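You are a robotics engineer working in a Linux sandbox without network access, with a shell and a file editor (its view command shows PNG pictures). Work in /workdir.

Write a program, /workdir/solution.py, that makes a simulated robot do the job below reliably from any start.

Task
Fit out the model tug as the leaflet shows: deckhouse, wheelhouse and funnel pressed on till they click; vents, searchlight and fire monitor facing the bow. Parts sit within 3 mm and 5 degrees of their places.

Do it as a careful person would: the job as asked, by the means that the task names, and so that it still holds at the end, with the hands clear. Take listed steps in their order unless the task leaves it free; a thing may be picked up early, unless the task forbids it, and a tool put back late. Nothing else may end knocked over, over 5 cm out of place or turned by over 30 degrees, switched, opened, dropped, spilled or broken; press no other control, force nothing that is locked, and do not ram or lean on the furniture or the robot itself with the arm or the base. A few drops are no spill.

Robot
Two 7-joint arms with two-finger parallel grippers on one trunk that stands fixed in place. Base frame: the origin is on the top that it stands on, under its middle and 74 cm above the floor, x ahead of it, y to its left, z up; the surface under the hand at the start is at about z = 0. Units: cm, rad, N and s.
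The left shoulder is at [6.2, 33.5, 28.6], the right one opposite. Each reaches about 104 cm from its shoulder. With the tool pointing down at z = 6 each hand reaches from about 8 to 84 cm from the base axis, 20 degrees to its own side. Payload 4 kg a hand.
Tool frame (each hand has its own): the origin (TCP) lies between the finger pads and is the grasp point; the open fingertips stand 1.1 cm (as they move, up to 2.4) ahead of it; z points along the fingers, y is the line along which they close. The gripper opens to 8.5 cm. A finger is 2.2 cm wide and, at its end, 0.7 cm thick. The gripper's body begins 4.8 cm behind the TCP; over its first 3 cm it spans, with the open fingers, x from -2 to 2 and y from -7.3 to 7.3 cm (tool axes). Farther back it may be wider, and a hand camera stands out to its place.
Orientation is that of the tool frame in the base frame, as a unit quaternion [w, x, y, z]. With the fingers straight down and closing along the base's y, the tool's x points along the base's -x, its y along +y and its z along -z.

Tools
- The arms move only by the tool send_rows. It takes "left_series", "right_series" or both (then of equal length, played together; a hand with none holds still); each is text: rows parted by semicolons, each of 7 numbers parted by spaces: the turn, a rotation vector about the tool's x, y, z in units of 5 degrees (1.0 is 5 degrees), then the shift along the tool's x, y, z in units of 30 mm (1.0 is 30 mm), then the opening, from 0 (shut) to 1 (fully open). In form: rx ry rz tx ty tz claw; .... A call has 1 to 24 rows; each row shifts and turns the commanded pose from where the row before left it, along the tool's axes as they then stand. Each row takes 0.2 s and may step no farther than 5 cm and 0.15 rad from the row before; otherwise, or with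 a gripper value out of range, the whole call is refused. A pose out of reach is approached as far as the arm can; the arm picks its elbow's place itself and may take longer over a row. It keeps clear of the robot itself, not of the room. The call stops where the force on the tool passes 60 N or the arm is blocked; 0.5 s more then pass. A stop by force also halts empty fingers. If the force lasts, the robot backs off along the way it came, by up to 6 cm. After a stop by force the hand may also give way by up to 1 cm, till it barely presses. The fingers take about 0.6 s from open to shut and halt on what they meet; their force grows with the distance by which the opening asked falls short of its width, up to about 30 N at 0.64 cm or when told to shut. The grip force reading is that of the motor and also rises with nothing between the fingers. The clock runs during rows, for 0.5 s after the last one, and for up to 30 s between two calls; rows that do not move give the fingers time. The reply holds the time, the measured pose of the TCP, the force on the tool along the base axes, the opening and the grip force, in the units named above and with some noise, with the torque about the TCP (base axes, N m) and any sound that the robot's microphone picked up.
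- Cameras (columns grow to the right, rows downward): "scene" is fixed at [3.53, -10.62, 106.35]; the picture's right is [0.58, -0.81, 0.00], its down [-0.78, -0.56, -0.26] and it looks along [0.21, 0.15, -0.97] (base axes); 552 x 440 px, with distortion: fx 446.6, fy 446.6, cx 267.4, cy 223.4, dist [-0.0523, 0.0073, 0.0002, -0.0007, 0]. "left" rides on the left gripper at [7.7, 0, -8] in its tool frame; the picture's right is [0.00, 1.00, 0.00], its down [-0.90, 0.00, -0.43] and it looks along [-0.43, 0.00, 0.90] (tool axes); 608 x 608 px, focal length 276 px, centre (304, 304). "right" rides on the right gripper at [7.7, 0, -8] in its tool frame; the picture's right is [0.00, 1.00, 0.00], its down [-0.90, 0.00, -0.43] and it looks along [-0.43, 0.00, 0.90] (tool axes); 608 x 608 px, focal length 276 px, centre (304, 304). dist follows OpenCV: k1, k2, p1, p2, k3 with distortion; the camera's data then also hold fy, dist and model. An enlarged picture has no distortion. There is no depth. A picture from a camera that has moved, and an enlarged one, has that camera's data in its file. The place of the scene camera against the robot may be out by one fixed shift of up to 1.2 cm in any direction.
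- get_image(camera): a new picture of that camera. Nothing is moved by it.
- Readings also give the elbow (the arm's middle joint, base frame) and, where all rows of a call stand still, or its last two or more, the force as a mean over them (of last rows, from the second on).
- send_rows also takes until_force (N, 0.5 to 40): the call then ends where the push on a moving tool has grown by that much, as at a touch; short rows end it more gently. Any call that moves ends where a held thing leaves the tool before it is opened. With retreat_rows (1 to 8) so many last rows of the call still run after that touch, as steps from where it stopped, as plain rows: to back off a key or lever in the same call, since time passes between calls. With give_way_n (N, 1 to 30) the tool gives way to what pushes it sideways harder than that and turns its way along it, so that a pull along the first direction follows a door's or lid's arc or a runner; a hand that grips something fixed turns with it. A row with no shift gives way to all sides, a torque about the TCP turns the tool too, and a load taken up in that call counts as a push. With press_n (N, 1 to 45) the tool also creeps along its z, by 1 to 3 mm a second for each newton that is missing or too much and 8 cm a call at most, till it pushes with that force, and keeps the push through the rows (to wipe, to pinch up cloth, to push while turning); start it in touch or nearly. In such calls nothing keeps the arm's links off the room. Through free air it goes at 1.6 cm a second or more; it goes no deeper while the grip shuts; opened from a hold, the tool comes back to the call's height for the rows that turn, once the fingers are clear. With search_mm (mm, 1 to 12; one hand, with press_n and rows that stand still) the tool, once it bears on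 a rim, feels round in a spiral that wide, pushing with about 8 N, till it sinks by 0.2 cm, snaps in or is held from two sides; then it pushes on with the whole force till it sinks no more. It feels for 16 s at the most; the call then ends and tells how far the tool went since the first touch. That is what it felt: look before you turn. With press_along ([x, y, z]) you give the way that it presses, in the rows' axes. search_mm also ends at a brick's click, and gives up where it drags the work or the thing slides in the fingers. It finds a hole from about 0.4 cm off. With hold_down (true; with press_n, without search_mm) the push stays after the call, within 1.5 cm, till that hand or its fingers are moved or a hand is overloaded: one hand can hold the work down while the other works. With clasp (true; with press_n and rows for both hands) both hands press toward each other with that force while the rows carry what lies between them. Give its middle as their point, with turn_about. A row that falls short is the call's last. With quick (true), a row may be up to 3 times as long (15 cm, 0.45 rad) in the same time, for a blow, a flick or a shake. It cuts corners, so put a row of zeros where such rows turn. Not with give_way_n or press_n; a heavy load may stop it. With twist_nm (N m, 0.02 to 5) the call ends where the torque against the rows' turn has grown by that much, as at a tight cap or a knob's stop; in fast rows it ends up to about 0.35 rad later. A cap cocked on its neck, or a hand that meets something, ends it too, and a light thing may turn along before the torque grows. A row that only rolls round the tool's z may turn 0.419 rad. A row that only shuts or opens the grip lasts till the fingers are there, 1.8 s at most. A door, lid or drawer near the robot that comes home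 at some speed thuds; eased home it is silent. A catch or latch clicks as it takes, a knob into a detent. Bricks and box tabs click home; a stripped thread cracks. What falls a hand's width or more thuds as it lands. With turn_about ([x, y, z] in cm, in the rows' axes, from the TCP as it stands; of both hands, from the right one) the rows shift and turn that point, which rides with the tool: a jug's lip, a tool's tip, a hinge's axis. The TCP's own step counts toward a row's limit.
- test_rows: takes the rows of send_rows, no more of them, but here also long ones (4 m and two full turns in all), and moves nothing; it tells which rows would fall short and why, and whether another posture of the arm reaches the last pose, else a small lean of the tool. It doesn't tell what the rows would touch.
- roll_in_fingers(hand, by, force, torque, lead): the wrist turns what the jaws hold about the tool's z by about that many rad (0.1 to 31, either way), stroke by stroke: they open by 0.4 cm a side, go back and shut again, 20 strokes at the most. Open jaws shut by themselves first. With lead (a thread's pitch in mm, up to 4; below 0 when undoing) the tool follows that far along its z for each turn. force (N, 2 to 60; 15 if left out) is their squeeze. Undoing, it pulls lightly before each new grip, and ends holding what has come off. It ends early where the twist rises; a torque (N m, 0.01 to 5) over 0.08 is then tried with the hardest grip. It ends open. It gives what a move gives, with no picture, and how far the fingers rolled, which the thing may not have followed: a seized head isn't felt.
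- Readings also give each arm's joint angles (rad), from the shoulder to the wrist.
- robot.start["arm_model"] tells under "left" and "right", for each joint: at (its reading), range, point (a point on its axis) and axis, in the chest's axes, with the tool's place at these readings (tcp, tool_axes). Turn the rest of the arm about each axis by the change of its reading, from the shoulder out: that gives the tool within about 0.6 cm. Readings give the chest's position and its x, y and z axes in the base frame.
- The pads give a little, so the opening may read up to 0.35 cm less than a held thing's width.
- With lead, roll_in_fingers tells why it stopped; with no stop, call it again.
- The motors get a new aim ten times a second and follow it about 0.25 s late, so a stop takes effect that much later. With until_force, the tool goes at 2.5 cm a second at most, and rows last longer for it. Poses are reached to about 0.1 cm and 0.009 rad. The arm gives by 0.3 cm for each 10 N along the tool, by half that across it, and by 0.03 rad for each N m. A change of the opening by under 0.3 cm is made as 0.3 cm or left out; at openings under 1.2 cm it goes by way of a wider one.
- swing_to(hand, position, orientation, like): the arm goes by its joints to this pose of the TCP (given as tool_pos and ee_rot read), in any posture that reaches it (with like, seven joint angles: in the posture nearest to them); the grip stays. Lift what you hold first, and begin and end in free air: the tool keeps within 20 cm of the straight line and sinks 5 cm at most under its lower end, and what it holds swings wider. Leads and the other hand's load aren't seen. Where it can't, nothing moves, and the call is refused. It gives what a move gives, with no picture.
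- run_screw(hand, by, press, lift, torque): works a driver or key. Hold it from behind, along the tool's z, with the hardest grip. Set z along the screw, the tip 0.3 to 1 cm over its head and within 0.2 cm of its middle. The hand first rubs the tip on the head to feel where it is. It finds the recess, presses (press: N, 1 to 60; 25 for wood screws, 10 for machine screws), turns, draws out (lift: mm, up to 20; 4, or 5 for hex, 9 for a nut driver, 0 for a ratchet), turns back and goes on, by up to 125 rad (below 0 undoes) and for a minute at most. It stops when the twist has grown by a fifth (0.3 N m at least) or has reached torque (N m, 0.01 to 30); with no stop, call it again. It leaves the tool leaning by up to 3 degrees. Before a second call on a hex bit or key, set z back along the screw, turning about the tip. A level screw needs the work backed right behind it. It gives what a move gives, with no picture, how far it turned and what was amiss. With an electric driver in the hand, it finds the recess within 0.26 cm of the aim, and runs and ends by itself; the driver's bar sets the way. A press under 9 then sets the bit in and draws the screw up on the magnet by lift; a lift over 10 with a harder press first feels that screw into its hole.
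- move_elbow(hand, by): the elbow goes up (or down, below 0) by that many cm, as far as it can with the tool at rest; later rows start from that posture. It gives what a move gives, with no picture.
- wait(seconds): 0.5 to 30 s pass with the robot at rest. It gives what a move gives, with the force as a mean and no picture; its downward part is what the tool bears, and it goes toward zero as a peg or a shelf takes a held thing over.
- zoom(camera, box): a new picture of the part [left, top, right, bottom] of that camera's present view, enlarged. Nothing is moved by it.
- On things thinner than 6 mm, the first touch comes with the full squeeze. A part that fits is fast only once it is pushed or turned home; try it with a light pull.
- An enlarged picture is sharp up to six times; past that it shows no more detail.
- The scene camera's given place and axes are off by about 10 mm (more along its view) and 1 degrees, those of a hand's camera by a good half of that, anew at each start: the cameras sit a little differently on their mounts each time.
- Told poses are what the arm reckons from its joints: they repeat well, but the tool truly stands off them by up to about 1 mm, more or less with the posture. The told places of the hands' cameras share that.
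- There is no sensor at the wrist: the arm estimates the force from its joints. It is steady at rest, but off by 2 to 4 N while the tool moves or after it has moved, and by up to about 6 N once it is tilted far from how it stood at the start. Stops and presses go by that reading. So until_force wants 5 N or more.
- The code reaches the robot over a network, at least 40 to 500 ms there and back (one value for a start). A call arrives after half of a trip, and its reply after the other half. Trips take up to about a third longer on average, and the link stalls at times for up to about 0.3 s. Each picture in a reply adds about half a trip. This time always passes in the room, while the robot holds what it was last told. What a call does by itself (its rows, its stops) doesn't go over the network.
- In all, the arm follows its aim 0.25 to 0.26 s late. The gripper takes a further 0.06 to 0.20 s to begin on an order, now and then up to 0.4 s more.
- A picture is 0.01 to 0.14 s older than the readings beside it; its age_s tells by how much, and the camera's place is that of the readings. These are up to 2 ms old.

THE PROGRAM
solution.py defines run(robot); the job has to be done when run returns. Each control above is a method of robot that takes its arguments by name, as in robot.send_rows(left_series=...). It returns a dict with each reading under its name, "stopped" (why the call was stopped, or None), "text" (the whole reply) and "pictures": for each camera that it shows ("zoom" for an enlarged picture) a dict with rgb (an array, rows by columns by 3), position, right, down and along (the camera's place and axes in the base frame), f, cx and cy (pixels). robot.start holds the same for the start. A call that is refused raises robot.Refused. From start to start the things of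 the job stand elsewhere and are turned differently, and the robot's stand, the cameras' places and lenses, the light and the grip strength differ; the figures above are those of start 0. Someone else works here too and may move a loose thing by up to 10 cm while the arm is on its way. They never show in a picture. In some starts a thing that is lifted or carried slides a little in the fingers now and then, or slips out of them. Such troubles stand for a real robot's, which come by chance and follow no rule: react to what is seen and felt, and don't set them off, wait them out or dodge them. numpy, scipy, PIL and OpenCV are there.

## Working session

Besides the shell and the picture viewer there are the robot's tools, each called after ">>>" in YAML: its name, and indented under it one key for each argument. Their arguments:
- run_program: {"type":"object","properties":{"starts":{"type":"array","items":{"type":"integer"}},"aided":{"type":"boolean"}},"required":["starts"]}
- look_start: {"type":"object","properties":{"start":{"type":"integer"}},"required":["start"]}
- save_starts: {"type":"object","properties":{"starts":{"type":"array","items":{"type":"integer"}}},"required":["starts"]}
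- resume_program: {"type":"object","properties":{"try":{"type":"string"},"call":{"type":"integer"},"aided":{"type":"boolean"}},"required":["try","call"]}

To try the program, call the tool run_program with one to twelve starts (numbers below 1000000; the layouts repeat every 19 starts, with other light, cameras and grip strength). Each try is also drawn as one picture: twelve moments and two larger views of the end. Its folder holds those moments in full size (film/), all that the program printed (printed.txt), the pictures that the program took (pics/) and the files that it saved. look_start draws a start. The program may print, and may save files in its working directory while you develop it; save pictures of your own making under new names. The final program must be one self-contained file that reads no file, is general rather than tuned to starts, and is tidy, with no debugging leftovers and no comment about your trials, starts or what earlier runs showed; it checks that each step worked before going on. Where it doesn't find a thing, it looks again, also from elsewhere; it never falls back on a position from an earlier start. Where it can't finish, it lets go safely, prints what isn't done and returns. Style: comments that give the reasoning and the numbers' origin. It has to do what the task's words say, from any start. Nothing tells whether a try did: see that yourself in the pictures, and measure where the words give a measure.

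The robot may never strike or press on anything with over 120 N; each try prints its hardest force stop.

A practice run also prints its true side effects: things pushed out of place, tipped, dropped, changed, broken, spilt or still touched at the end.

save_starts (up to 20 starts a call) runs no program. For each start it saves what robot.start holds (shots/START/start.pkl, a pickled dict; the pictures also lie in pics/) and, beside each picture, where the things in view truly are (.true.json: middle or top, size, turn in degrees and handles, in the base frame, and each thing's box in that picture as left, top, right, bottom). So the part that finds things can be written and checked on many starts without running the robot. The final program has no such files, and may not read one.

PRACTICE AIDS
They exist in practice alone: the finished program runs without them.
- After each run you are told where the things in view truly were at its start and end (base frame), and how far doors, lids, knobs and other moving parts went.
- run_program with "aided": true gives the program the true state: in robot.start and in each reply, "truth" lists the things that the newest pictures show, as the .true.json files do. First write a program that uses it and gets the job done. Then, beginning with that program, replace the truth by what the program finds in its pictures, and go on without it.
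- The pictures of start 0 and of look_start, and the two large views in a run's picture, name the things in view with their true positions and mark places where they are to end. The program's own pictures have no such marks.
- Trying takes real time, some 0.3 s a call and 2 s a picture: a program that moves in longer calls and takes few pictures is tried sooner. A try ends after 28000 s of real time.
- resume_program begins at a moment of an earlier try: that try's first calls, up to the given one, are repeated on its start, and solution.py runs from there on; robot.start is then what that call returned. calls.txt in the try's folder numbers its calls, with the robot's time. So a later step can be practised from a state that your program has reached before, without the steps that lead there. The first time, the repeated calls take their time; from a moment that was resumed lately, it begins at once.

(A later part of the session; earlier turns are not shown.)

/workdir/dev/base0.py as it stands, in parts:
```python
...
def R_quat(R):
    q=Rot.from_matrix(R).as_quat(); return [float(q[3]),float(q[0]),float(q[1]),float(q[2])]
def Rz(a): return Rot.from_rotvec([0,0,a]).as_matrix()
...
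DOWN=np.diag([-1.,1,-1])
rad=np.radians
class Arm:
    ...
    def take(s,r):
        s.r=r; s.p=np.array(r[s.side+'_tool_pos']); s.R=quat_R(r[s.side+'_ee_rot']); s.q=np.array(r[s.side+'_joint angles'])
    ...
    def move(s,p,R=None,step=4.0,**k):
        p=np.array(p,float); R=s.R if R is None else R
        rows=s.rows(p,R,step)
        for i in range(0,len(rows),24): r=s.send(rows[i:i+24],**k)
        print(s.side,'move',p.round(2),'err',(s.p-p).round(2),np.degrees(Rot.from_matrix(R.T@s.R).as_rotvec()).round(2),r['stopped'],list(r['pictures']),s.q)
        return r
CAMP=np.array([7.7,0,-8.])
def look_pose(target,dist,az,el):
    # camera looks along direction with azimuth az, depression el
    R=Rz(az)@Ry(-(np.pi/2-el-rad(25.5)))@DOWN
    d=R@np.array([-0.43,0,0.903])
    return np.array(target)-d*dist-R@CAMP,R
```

>>> run_program:
  starts: [0]
  aided: true

```text
start 0: the program ran to its end; ended at 7 s after 12 calls; force stops 0; side effects: none; picture: runs/002_start0/film.png
truly, at the start (base frame, cm): tug hull on its plinth middle [22.8, 0.5, 3.8], turned 6.0 degrees; wheelhouse roof middle [36.4, -39.3, 1.8], turned 180.0 degrees; brass searchlight middle [18.3, -19.1, 1.2], turned 98.0 degrees; red fire monitor middle [37.8, -20.0, 2.2], turned 83.0 degrees; yellow mast middle [31.9, -19.3, 5.0], turned 76.0 degrees; cowl vent middle [28.5, 36.7, 2.5], turned -46.0 degrees; cowl vent middle [18.9, 31.2, 2.5], turned -27.0 degrees; green anchor windlass middle [15.8, -24.0, 0.9], turned 14.0 degrees; blue towing winch middle [33.2, 12.4, 1.2], turned -101.0 degrees; orange lifeboat middle [39.6, 15.7, 1.5], turned 13.0 degrees; flagstaff middle [23.6, 21.1, 3.6], turned -90.0 degrees; white deckhouse middle [37.7, 27.9, 2.5], turned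 77.0 degrees; brown wheelhouse middle [26.3, -36.3, 2.4], turned -136.0 degrees; yellow funnel middle [22.1, 25.6, 3.2], turned -102.0 degrees; tug leaflet middle [57.4, -6.0, 13.3], turned -92.0 degrees; wheelhouse board middle [29.8, -30.0, 0.8], turned -90.0 degrees
truly, at the end (base frame, cm): tug hull on its plinth middle [22.8, 0.5, 3.8], turned 6.0 degrees; wheelhouse roof middle [36.4, -39.3, 1.8], turned 180.0 degrees; brass searchlight middle [18.3, -19.1, 1.2], turned 98.0 degrees; red fire monitor middle [37.8, -20.0, 2.2], turned 83.0 degrees; yellow mast middle [31.9, -19.3, 5.0], turned 76.0 degrees; cowl vent middle [28.5, 36.7, 2.5], turned -46.0 degrees; cowl vent middle [18.9, 31.2, 2.5], turned -27.0 degrees; green anchor windlass middle [15.8, -24.0, 0.9], turned 14.0 degrees; blue towing winch middle [33.2, 12.4, 1.2], turned -101.0 degrees; orange lifeboat middle [39.6, 15.7, 1.5], turned 13.0 degrees; flagstaff middle [23.6, 21.1, 3.6], turned -90.0 degrees; white deckhouse middle [37.7, 27.9, 2.5], turned 77.0 degrees; brown wheelhouse middle [26.3, -36.3, 2.4], turned -136.0 degrees; yellow funnel middle [22.1, 25.6, 3.2], turned -102.0 degrees; tug leaflet middle [57.4, -6.0, 13.3], turned -92.0 degrees; wheelhouse board middle [29.8, -30.0, 0.8], turned -90.0 degrees
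0.01, 28.57]
chest axes: [[1.0, 0.0, 0.0], [0.0, 1.0, 0.0], [0.0, 0.0, 1.0]]
taken dict_keys(['stopped', 'text', 'taken', 'truth', 'pictures'])
(608, 608, 3) {'position': array([32.45, -5.79, 31.48]), 'right': array([ 1.0e-04,  1.0e+00, -2.3e-03]), 'down': array([0.615 , 0.0018, 0.7885]), 'along': array([ 0.7885, -0.0015, -0.615 ]), 'f': 1116.5, 'cx': 867.4, 'cy': 705.3, 'age_s': 0.03}
(608, 608, 3) {'position': array([32.46, -5.8 , 31.48]), 'right': array([ 1.0e-04,  1.0e+00, -2.3e-03]), 'down': array([0.615 , 0.0018, 0.7885]), 'along': array([ 0.7885, -0.0015, -0.615 ]), 'f': 1116.5, 'cx': 299.9, 'cy': 705.3, 'age_s': 0.023}
(608, 608, 3) {'position': array([32.46, -5.8 , 31.48]), 'right': array([ 1.0e-04,  1.0e+00, -2.2e-03]), 'down': array([0.6151, 0.0018, 0.7885]), 'along': array([ 0.7885, -0.0015, -0.6151]), 'f': 1116.5, 'cx': -267.5, 'cy': 705.3, 'age_s': 0.053}
(608, 608, 3) {'position': array([32.46, -5.8 , 31.47]), 'right': array([ 0.    ,  1.    , -0.0022]), 'down': array([0.6151, 0.0017, 0.7884]), 'along': array([ 0.7884, -0.0014, -0.6151]), 'f': 1116.5, 'cx': 867.4, 'cy': 299.9, 'age_s': 0.027}
(608, 608, 3) {'position': array([32.46, -5.8 , 31.47]), 'right': array([ 1.0e-04,  1.0e+00, -2.2e-03]), 'down': array([0.6152, 0.0017, 0.7884]), 'along': array([ 0.7884, -0.0014, -0.6152]), 'f': 1116.5, 'cx': 299.9, 'cy': 299.9, 'age_s': 0.044}
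(608, 608, 3) {'position': array([32.46, -5.79, 31.47]), 'right': array([ 0.    ,  1.    , -0.0021]), 'down': array([0.6152, 0.0017, 0.7884]), 'along': array([ 0.7884, -0.0014, -0.6152]), 'f': 1116.5, 'cx': -267.5, 'cy': 299.9, 'age_s': 0.04}
(608, 608, 3) {'position': array([32.46, -5.8 , 31.47]), 'right': array([ 1.0e-04,  1.0e+00, -2.2e-03]), 'down': array([0.6151, 0.0017, 0.7884]), 'along': array([ 0.7884, -0.0014, -0.6151]), 'f': 1116.5, 'cx': 867.4, 'cy': -105.4, 'age_s': 0.047}
(608, 608, 3) {'position': array([32.46, -5.8 , 31.47]), 'right': array([ 1.0e-04,  1.0e+00, -2.2e-03]), 'down': array([0.6151, 0.0017, 0.7884]), 'along': array([ 0.7884, -0.0014, -0.6151]), 'f': 1116.5, 'cx': 299.9, 'cy': -105.4, 'age_s': 0.054}
(608, 608, 3) {'position': array([32.46, -5.79, 31.47]), 'right': array([ 0.    ,  1.    , -0.0022]), 'down': array([0.6152, 0.0017, 0.7884]), 'along': array([ 0.7884, -0.0014, -0.6152]), 'f': 1116.5, 'cx': -267.5, 'cy': -105.4, 'age_s': 0.038}
4.05 times; it has an f, cx and cy of its own dict_keys(['stopped', 'text', '4.05 times; it has an f, cx and cy of its own', 'truth', 'pictures'])
```

```bash
cd /workdir; ls -R runs/002_start0 | head -70; head -c 2500 runs/002_start0/printed.txt; cat runs/002_start0/calls.txt | cut -c1-200
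```

```text
runs/002_start0:
calls.txt
film
film.png
pics
printed.txt
solution.py

runs/002_start0/film:
00_0s.png
01_0s.png
02_0s.png
03_5s.png
04_5s.png
05_5s.png
06_5s.png
07_5s.png
08_5s.png
09_7s.png
10_7s.png
11_7s.png

runs/002_start0/pics:
000_left.json
000_left.png
000_right.json
000_right.png
000_scene.json
000_scene.png
003_left.json
003_left.png
004_zoom.json
004_zoom.png
005_zoom.json
005_zoom.png
006_zoom.json
006_zoom.png
008_zoom.json
008_zoom.png
009_zoom.json
009_zoom.png
010_zoom.json
010_zoom.png
011_zoom.json
011_zoom.png
012_zoom.json
012_zoom.png
013_zoom.json
013_zoom.png
['Refused', 'start']
right move [ 40. -42.  32.] err [-0.17  0.02  0.01] [-0.23 -0.23 -0.  ] None [] [-1.293  0.531 -1.585  1.674  0.525  1.487  2.798]
left move [42.83 -6.   27.76] err [0.06 0.16 0.01] [ 0.09  0.01 -0.14] None [] [ 0.766  0.424 -0.387  1.56   0.661  1.059  1.738]
time_s: 4.2
left_tool_pos: [42.89, -5.84, 27.77]
left_ee_rot: [0.229, -0.001, 0.973, -0.001]
left_ft_force: [-1.0, 0.3, -0.2]
left_torque: [0.01, -0.18, -0.25]
left_grip_width: 8.53
left_grasp_force: 0.0
left_joint angles: [0.766, 0.424, -0.387, 1.56, 0.661, 1.059, 1.738]
left_elbow: [18.71, 21.61, 66.99]
right_tool_pos: [39.87, -41.94, 32.02]
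right_ee_rot: [-0.001, 0.001, 1.0, 0.002]
right_ft_force: [-2.3, 1.5, -1.1]
right_torque: [-0.05, -0.35, -0.05]
right_grip_width: 8.53
right_grasp_force: 0.0
right_joint angles: [-1.29, 0.531, -1.583, 1.672, 0.527, 1.489, 2.796]
right_elbow: [10.61, -53.22, 65.19]
left joints allow a turn about the tool's z of: [1.396, -6.109]
chest position: [-0.02, -0.01, 28.57]
chest axes: [[1.0, 0.0, 0.0], [0.0, 1.0, 0.0], [0.0, 0.0, 1.0]]
taken dict_keys(['stopped', 'text', 'taken', 'truth', 'pictures'])
(608, 608, 3) {'position': array([32.45, -5.79, 31.48]), 'right': array([ 1.0e-04,  1.0e+00, -2.3e-03]), 'down': array([0.615 , 0.0018, 0.7885]), 'along': array([ 0.7885, -0.0015, -0.615 ]), 'f': 1116.5, 'cx': 867.4, 'cy': 705.3, 'age_s': 0.03}
(608, 608, 3) {'position': array([32.46, -5.8 , 31.48]), 'right': array([ 1.0e-04,  1.0e+00, -2.3e-03]), 'down': array([0.615 , 0.0018, 0.7885]), 'along': array([ 0.7885, -0.0015, -0.615 ]), 'f': 1116.5, 'cx': 299.9, 'cy': 705.3, 'age_s': 0.023}
(608, 608, 3) {'position': array([32.46, -5.8 , 31.48]), 'right': array([ 1.0e-04,  1.0e+00, -2.2e-03]), 'down': array([0.6151, 0.0018, 0.7885]), 'along': array([ 0.7885, -0.0015, -0.6151]), 'f': 1116.5, 'cx': -267.5, 'cy': 705.3, 'age_s': 0.053}
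(608, 608, 3) {'position': array([32.46, -5.8 , 31.47]), 'right': array([ 0.    ,  1.    , -0.0022]), 'down': array([0.6151, 0.0017, 0.7884]), 'along': array([ 0.7884, -0.0014, -0.6151]), 'f': 1116.5, 'cx': 867.4, 'cy': 299.9, 'age_s': 0.027}
(608, 608, 3) {'position': array([32.46, -5.8 , 31.47]), 'right': array([ 1.0e-04,  1.0e+00, -2.2e-03]), 'down': array([0.6152, 0.0017, 0.7884]), 'along': array([ 0.7884, -0.0014, -0.6152]), 'f': 1116.5, 'cx': 299.9, 'cy': 299.9, 'age_s': 0.044}
(608, 608, 3) {'position': array([32.46, -5.79, 31.47]), 'right': array([ 0.    ,  1.    , -0.0021]), 'down': array([0.6152, 0.0017, 0.7884]), 'alo1 1.8 s send_rows
2 4.2 s send_rows
3 4.3 s get_image
4 4.6 s zoom
5 4.9 s zoom
6 5.1 s zoom
7 5.3 s zoom
8 5.6 s zoom
9 5.8 s zoom
10 6.0 s zoom
11 6.3 s zoom
12 6.5 s zoom
```

View /workdir/runs/002_start0/film.png

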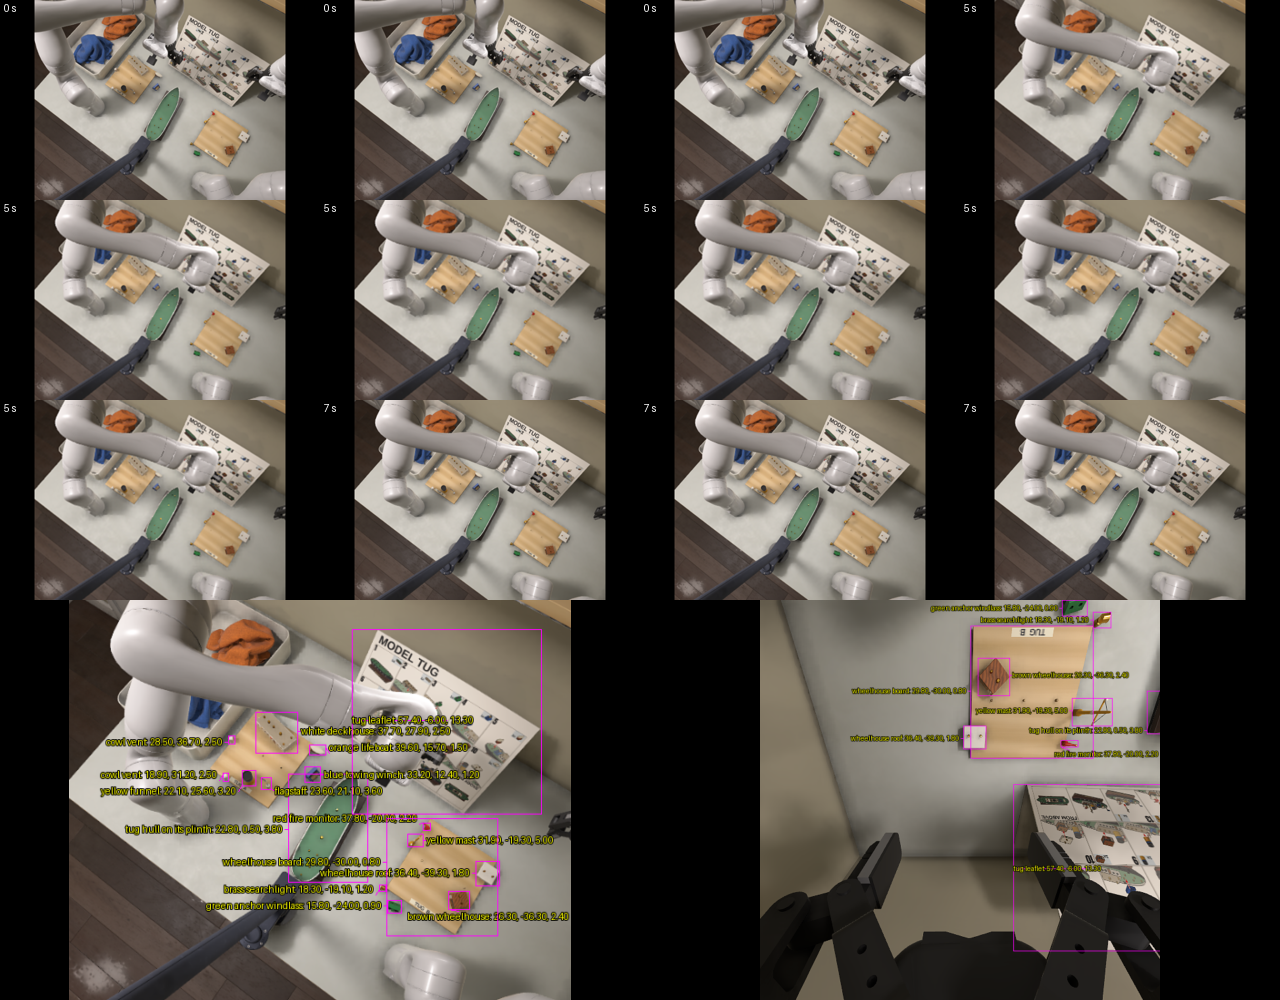

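```bash
cd /workdir; python3 -c "
import cv2,numpy as np,glob,json
big=np.zeros((1500,1800,3),np.uint8)
for f in sorted(glob.glob('runs/002_start0/pics/*zoom.png')):
    j=json.load(open(f[:-3]+'json')); x=int(round(867.4-j['cx'])); y=int(round(705.3-j['cy']))
    big[y:y+608,x:x+608]=cv2.imread(f)
cv2.imwrite('/tmp/a.png',big[:1420,:1745][::-1,::-1])
"
```

```text
(no output)
```

View /tmp/a.png

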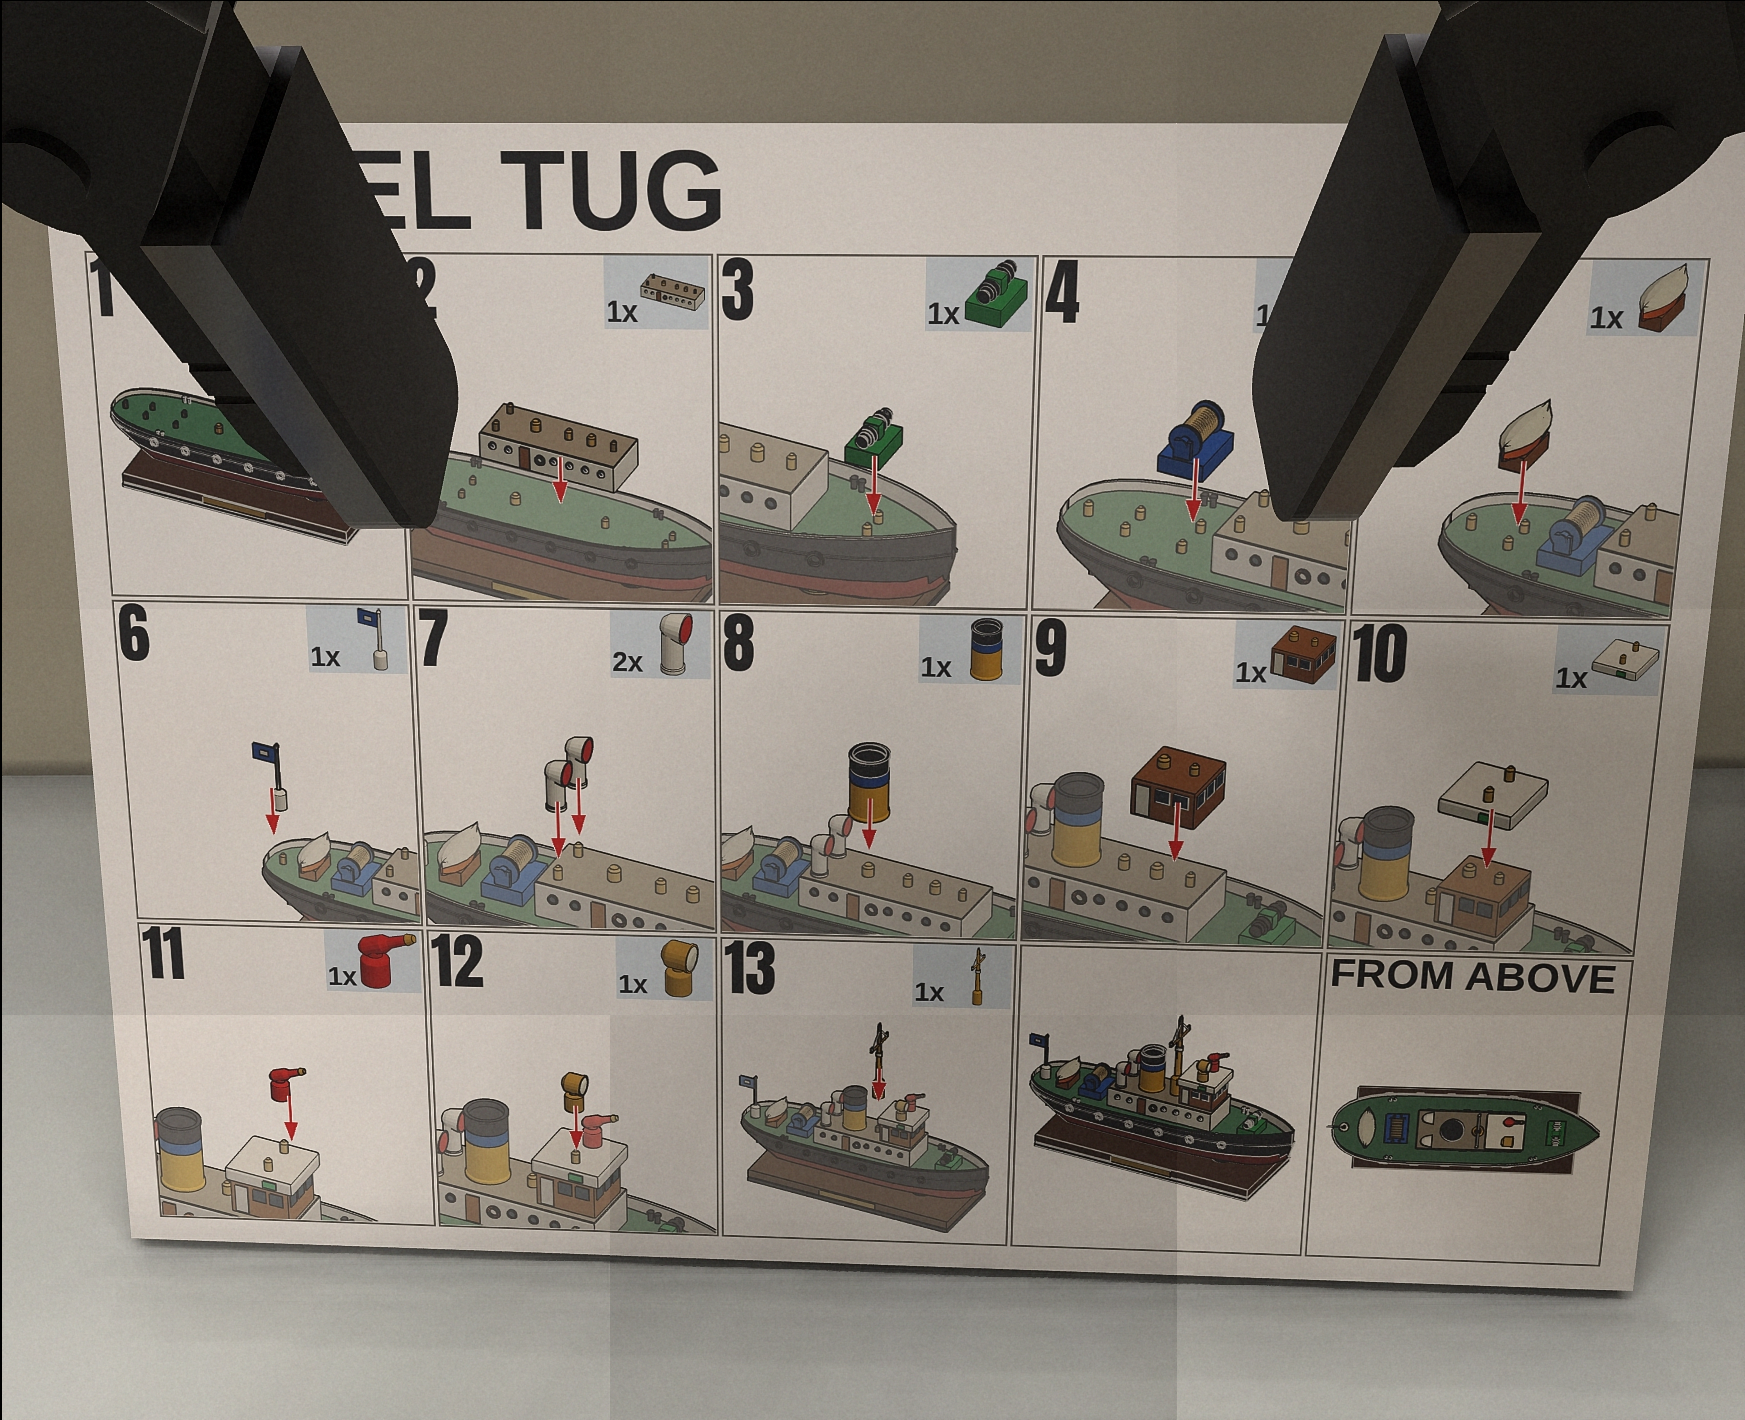

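```bash
cd /workdir; cat >> dev/base0.py <<'E'
def project(pic,P):
    d=np.asarray(P,float)-pic['position']; z=d@pic['along']
    return np.stack([pic['cx']+pic['f']*(d@pic['right'])/z,pic['cy']+pic['f']*(d@pic['down'])/z],-1),z
SHOTS=[]
def zoom_at(robot,arm,target,size,tag):
    f=robot.start['pictures'][arm.side]['f']
    pic=dict(position=arm.p+arm.R@CAMP,right=arm.R@[0,1,0],down=arm.R@[-0.903,0,-0.43],along=arm.R@[-0.43,0,0.903],f=f,cx=304,cy=304)
    uv,z=project(pic,target); h=max(size/2*f/z,50.7)
    uv=np.clip(uv,h,608-h)
    r=robot.zoom(camera=arm.side,box=[int(uv[0]-h),int(uv[1]-h),int(uv[0]-h)+int(2*h),int(uv[1]-h)+int(2*h)])
    SHOTS.append(dict(r['pictures']['zoom'],tag=tag,side=arm.side,p=arm.p,R=arm.R,q=arm.q,w=arm.r[arm.side+'_grip_width'],truth=r.get('truth')))
def wide(robot,arm,tag):
    r=robot.get_image(camera=arm.side)
    SHOTS.append(dict(r['pictures'][arm.side],tag=tag,side=arm.side,p=arm.p,R=arm.R,q=arm.q,w=arm.r[arm.side+'_grip_width'],truth=r.get('truth')))
def swing(arm,p,R):
    try:
        arm.take(arm.robot.swing_to(hand=arm.side,position=[float(v) for v in p],orientation=R_quat(R)))
        print('swing',np.round(p,1),(arm.p-p).round(2),arm.q,arm.r['stopped'],arm.r['time_s']); return True
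    except arm.robot.Refused as e:
        print('refused',e); return False
E
cat dev/base0.py > solution.py; cat >> solution.py <<'E'
def run(robot):
    L=Arm(robot,'left'); Rr=Arm(robot,'right')
    T=robot.start['truth']; print(type(T)); 
    things=T['things'] if isinstance(T,dict) and 'things' in T else T
    print(things)
    t0=time.time()
    for arm,other,sg in ((L,Rr,1),(Rr,L,-1)):
        swing(other,[35,-45*sg,35],DOWN)
        mine=[t for t in things if t['centre'][1]*sg>12 and 'board' not in t['name'] and 'leaflet' not in t['name']]
        c=np.mean([t['centre'] for t in mine],0)
        for az,el in ((0,45),(90*sg,40),(180,45),(-90*sg,50),(180,88)):
            p,R=look_pose(c,27,rad(az),rad(el))
            if not swing(arm,p+[0,0,12],R): continue
            arm.move(p,R); arm.take(robot.wait(seconds=0.7))
            wide(robot,arm,f'wide {az} {el}')
            for t in mine: zoom_at(robot,arm,t['centre'],max(t['size'])*1.3,f"{t['name']} {az} {el}")
            arm.move(p+[0,0,12],R)
        c=np.array([t for t in things if 'hull' in t['name']][0]['centre'])
        for az,el in ((0,50),(-90*sg,35),(180,60),(90*sg,60),(180,88)):
            p,R=look_pose(c+[0,0,2],27,rad(az),rad(el))
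            if not swing(arm,p+[0,0,10],R): continue
            arm.move(p,R); arm.take(robot.wait(seconds=0.7))
            wide(robot,arm,f'widehull {az} {el}')
            for d in (-10,0,10): zoom_at(robot,arm,c+Rz(rad(-173))@[d,0,2],12,f"hull{d} {az} {el}")
            arm.move(p+[0,0,10],R)
        print('time',time.time()-t0,len(SHOTS))
    pickle.dump(SHOTS,open('shots.pkl','wb'))
E
```

```text
(no output)
```

>>> run_program:
  starts: [7]
  aided: true

```text
start 7: the program ran to its end; ended at 226 s after 190 calls; force stops 0; side effects: none; picture: runs/003_start7/film.png
truly, at the start (base frame, cm): tug hull on its plinth middle [28.0, 4.5, 3.8], turned -173.0 degrees; wheelhouse roof middle [42.7, -33.5, 1.8], turned 69.0 degrees; brass searchlight middle [48.0, -15.1, 0.6], turned -123.0 degrees; red fire monitor middle [31.3, -31.3, 2.2], turned 1.0 degrees; yellow mast middle [33.8, -21.7, 5.9], turned 89.0 degrees; cowl vent middle [35.6, 25.2, 2.5], turned 136.0 degrees; cowl vent middle [31.2, 23.2, 2.5], turned -90.0 degrees; green anchor windlass middle [25.4, -25.0, 1.9], turned -113.0 degrees; blue towing winch middle [43.4, 40.2, 2.3], turned 120.0 degrees; orange lifeboat middle [23.8, 37.0, 2.0], turned 144.0 degrees; flagstaff middle [27.5, 25.2, 3.6], turned -92.0 degrees; white deckhouse middle [40.9, 30.8, 2.5], turned -92.0 degrees; brown wheelhouse middle [40.9, -18.5, 2.4], turned -147.0 degrees; yellow funnel middle [23.1, 28.4, 3.2], turned -160.0 degrees; tug leaflet middle [59.8, 10.4, 13.3], turned -88.0 degrees; deckhouse board middle [33.9, 30.9, 0.8], turned -92.0 degrees
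truly, at the end (base frame, cm): tug hull on its plinth middle [28.0, 4.5, 3.8], turned -173.0 degrees; wheelhouse roof middle [42.7, -33.5, 1.8], turned 69.0 degrees; brass searchlight middle [48.0, -15.1, 0.6], turned -123.0 degrees; red fire monitor middle [31.3, -31.3, 2.2], turned 1.0 degrees; yellow mast middle [33.8, -21.7, 5.9], turned 89.0 degrees; cowl vent middle [35.6, 25.2, 2.5], turned 136.0 degrees; cowl vent middle [31.2, 23.2, 2.5], turned -90.0 degrees; green anchor windlass middle [25.4, -25.0, 1.9], turned -113.0 degrees; blue towing winch middle [43.4, 40.2, 2.3], turned 120.0 degrees; orange lifeboat middle [23.8, 37.0, 2.0], turned 144.0 degrees; flagstaff middle [27.5, 25.2, 3.6], turned -92.0 degrees; white deckhouse middle [40.9, 30.8, 2.5], turned -92.0 degrees; brown wheelhouse middle [40.9, -18.5, 2.4], turned -147.0 degrees; yellow funnel middle [23.1, 28.4, 3.2], turned -160.0 degrees; blue t-shirt middle [35.9, 60.1, 3.9], its own corners (two of the hem, then the upper outer ends) [[27.8, 60.6, 0.6], [35.4, 62.4, 0.5], [37.5, 50.3, 0.5], [29.8, 67.4, 0.7]], the middle of its top edge [45.1, 54.8, 0.6], 17% lying open; deckhouse board middle [33.9, 30.9, 0.8], turned -92.0 degrees
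 [] [ 0.326  0.637  0.257  1.511 -0.187  1.363 -0.021]
right move [ 46.17 -24.18  28.6 ] err [ 0.03  0.03 -0.  ] [-0.    0.05 -0.  ] None [] [ 0.325  0.518  0.26   1.3   -0.154  1.679 -0.066]
swing [ 37.  -32.1  29.3] [-0.01 -0.03  0.02] [-0.038  0.052  0.192  1.885 -0.265  1.274 -1.25 ] None 163.9
right move [ 37.02 -32.07  17.35] err [-0.01  0.05 -0.06] [ 0.17 -0.12  0.06] None [] [-0.145  0.229  0.093  2.133 -0.354  0.873 -1.098]
right move [ 37.02 -32.07  29.35] err [0.01 0.02 0.1 ] [ 0.25 -0.04  0.05] None [] [-0.119  0.051  0.106  1.885 -0.265  1.271 -1.26 ]
swing [ 34.1 -24.2  31. ] [-0.02  0.03  0.02] [ 0.51  -0.293  0.005  2.168  0.246  0.911 -0.618] None 173.5
right move [ 34.07 -24.18  19.05] err [-0.07 -0.09 -0.02] [-0.02 -0.32  0.11] None [] [ 0.415 -0.077 -0.075  2.47   0.454  0.426 -0.878]
right move [ 34.07 -24.18  31.05] err [-0.07  0.08 -0.01] [-0.22  0.04 -0.05] None [] [ 0.51  -0.286 -0.005  2.166  0.253  0.916 -0.635]
swing [20.1  4.5 30.7] [-0.02 -0.02 -0.05] [ 0.995  0.23  -0.51   1.665  0.384  1.279  1.536] None 187.7
right move [20.11  4.5  20.68] err [-0.02 -0.01 -0.03] [-0.03 -0.09 -0.23] None [] [ 1.026  0.342 -0.489  1.876  0.496  0.997  1.377]
right move [20.11  4.5  30.68] err [0.05 0.03 0.01] [0.01 0.25 0.11] None [] [ 0.969  0.234 -0.532  1.66   0.38   1.281  1.541]
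swing [28.  -7.  28.1] [-0.05  0.02 -0.  ] [ 0.234 -0.065 -0.206  2.149 -0.609  0.918 -1.667] None 203.3
right move [28.   -6.97 18.13] err [0.04 0.07 0.02] [-0.12  0.09 -0.14] None [] [ 0.239  0.148 -0.237  2.354 -0.855  0.569 -1.321]
right move [28.   -6.97 28.13] err [-0.02 -0.06 -0.06] [0.12 0.09 0.14] None [] [ 0.237 -0.065 -0.202  2.15  -0.611  0.915 -1.665]
swing [33.2  4.5 31.8] [-0.    0.01 -0.  ] [ 0.976  0.403  0.12   1.314 -0.108  1.475 -0.852] None 212.1
right move [33.18  4.5  21.82] err [ 0.03 -0.11 -0.01] [-0.23 -0.09  0.01] None [] [ 0.967  0.476  0.103  1.532 -0.113  1.192 -0.829]
right move [33.18  4.5  31.82] err [ 0.08 -0.06 -0.  ] [-0.  -0.2 -0. ] None [] [ 0.962  0.408  0.103  1.309 -0.103  1.482 -0.853]
refused it found no way there; nothing moved
swing [25.1  4.5 32.4] [-0.03  0.03  0.05] [ 1.58   0.19   0.23   1.677  0.38   1.215 -1.477] None 220.4
right move [25.05  4.5  22.38] err [ 0.09 -0.02 -0.02] [-0.14 -0.07  0.09] None [] [ 1.562  0.3    0.223  1.887  0.424  0.918 -1.606]
right move [25.05  4.5  32.38] err [ 0.04 -0.06  0.02] [0.09 0.15 0.14] None [] [ 1.553  0.187  0.197  1.682  0.393  1.211 -1.489]
time 246.37102603912354 111
```

```bash
cd /workdir; ls runs/003_start7; grep -v "move" runs/003_start7/printed.txt | cut -c1-300; cat > dev/mont.py <<'E'
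import cv2,numpy as np,pickle,sys
def montage(ims,cols,size=None,out='/tmp/a.png',labels=None):
    ims=[np.ascontiguousarray(i) for i in ims]
    if size: ims=[cv2.resize(i,(size,size),interpolation=cv2.INTER_AREA if size<i.shape[0] else cv2.INTER_CUBIC) for i in ims]
    if labels:
        for i,l in zip(ims,labels): cv2.putText(i,str(l),(3,16),0,0.5,(255,0,255),1,cv2.LINE_AA)
    while len(ims)%cols: ims.append(ims[0]*0)
    cv2.imwrite(out,np.vstack([np.hstack(ims[i:i+cols]) for i in range(0,len(ims),cols)])[...,::-1])
E
python3 -c "
import sys;sys.path.insert(0,'dev')
from mont import *
S=pickle.load(open('runs/003_start7/shots.pkl','rb'))
def m(keys,out):
    l=[(i,s) for k in keys for i,s in enumerate(S) if k in s['tag']]
    montage([s['rgb'][::-1,::-1] for i,s in l],5,380,out,[str(i)+' '+s['tag'] for i,s in l])
m(['roof','search','monitor','mast','windlass'],'/tmp/a.png')
m(['vent','winch','lifeboat','flag'],'/tmp/b.png')
m(['deckh','funnel','brown'],'/tmp/c.png')
m(['hull'],'/tmp/d.png')
"
```

```text
calls.txt
film
film.png
pics
printed.txt
shots.pkl
solution.py
<class 'list'>
[{'name': 'tug hull on its plinth', 'centre': [28.0, 4.5, 3.8], 'size': [30.0, 10.0, 7.6], 'yaw': -173.0, 'tilt': 0, 'foot_top_z': [0.0, 7.6]}, {'name': 'wheelhouse roof', 'centre': [42.7, -33.5, 1.8], 'size': [4.4, 4.4, 1.8], 'yaw': 69.0, 'tilt': 0, 'foot_top_z': [0.9, 2.7]}, {'name': 'brass search
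swing [ 35 -45  35] [-0.6   0.43  3.26] [ 1.501 -0.661  0.991  1.726  0.628  1.726  2.618] stopped (right hand): the arm was blocked (upper arm on something outside); the commanded pose is now the measured one 5.8
swing [23.1 30.  28.8] [-0.05  0.02 -0.04] [ 0.991 -0.63   0.18   2.347  0.384  1.206  2.21 ] None 10.7
swing [32.2 19.6 27.9] [-0.04 -0.07 -0.04] [1.002 0.211 0.265 1.817 0.264 1.424 0.759] None 23.8
swing [41.4 30.  28.8] [ 0.01  0.02 -0.05] [ 0.531  0.44   0.709  1.511 -0.222  1.635  0.197] None 33.2
swing [32.2 37.9 29.5] [ 0.05  0.03 -0.02] [-0.246 -0.01   0.211  1.946 -0.236  1.328 -1.042] None 44.8
swing [29.3 30.  31.2] [-0.05 -0.01 -0.01] [ 0.386 -0.485  0.061  2.253  0.187  0.99  -0.4  ] None 54.4
swing [20.1  4.5 30.7] [-0.03  0.01  0.01] [ 1.183 -0.009 -0.161  1.902  0.26   1.204  1.707] None 68.5
swing [28.  16.  28.1] [-0.01  0.07  0.03] [-0.25  -0.129 -0.279  2.199 -0.616  1.131 -1.311] None 83.5
swing [33.2  4.5 31.8] [-0.   -0.02 -0.03] [ 0.33   0.304 -0.585  1.52   0.099  1.415 -0.915] None 92.1
swing [28.  -0.7 31.8] [-0.03  0.    0.01] [ 0.52   0.354 -0.717  1.484  0.262  1.461  0.318] None 102.0
swing [25.1  4.5 32.4] [-0.03  0.04  0.02] [-0.571 -0.55  -1.239  1.88  -0.283  1.133 -0.627] None 111.2
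time 130.95356917381287 60
swing [35 45 35] [0.01 0.02 0.01] [-2.327 -0.473 -1.3    1.689 -0.456  1.583 -2.087] None 122.0
swing [ 27.9 -24.2  28.6] [-0.05 -0.01 -0.08] [ 1.285 -0.428  0.365  2.278  0.476  1.101  2.023] None 124.8
swing [ 37.  -13.8  27.8] [-0.01  0.03  0.01] [ 1.468  0.513  1.04   1.604 -0.058  1.457  1.14 ] None 141.7
swing [ 46.2 -24.2  28.6] [-0.02  0.   -0.02] [ 0.339  0.517  0.283  1.306 -0.162  1.676 -0.056] None 152.8
swing [ 37.  -32.1  29.3] [-0.01 -0.03  0.02] [-0.038  0.052  0.192  1.885 -0.265  1.274 -1.25 ] None 163.9
swing [ 34.1 -24.2  31. ] [-0.02  0.03  0.02] [ 0.51  -0.293  0.005  2.168  0.246  0.911 -0.618] None 173.5
swing [20.1  4.5 30.7] [-0.02 -0.02 -0.05] [ 0.995  0.23  -0.51   1.665  0.384  1.279  1.536] None 187.7
swing [28.  -7.  28.1] [-0.05  0.02 -0.  ] [ 0.234 -0.065 -0.206  2.149 -0.609  0.918 -1.667] None 203.3
swing [33.2  4.5 31.8] [-0.    0.01 -0.  ] [ 0.976  0.403  0.12   1.314 -0.108  1.475 -0.852] None 212.1
swing [25.1  4.5 32.4] [-0.03  0.03  0.05] [ 1.58   0.19   0.23   1.677  0.38   1.215 -1.477] None 220.4
time 246.37102603912354 111
```

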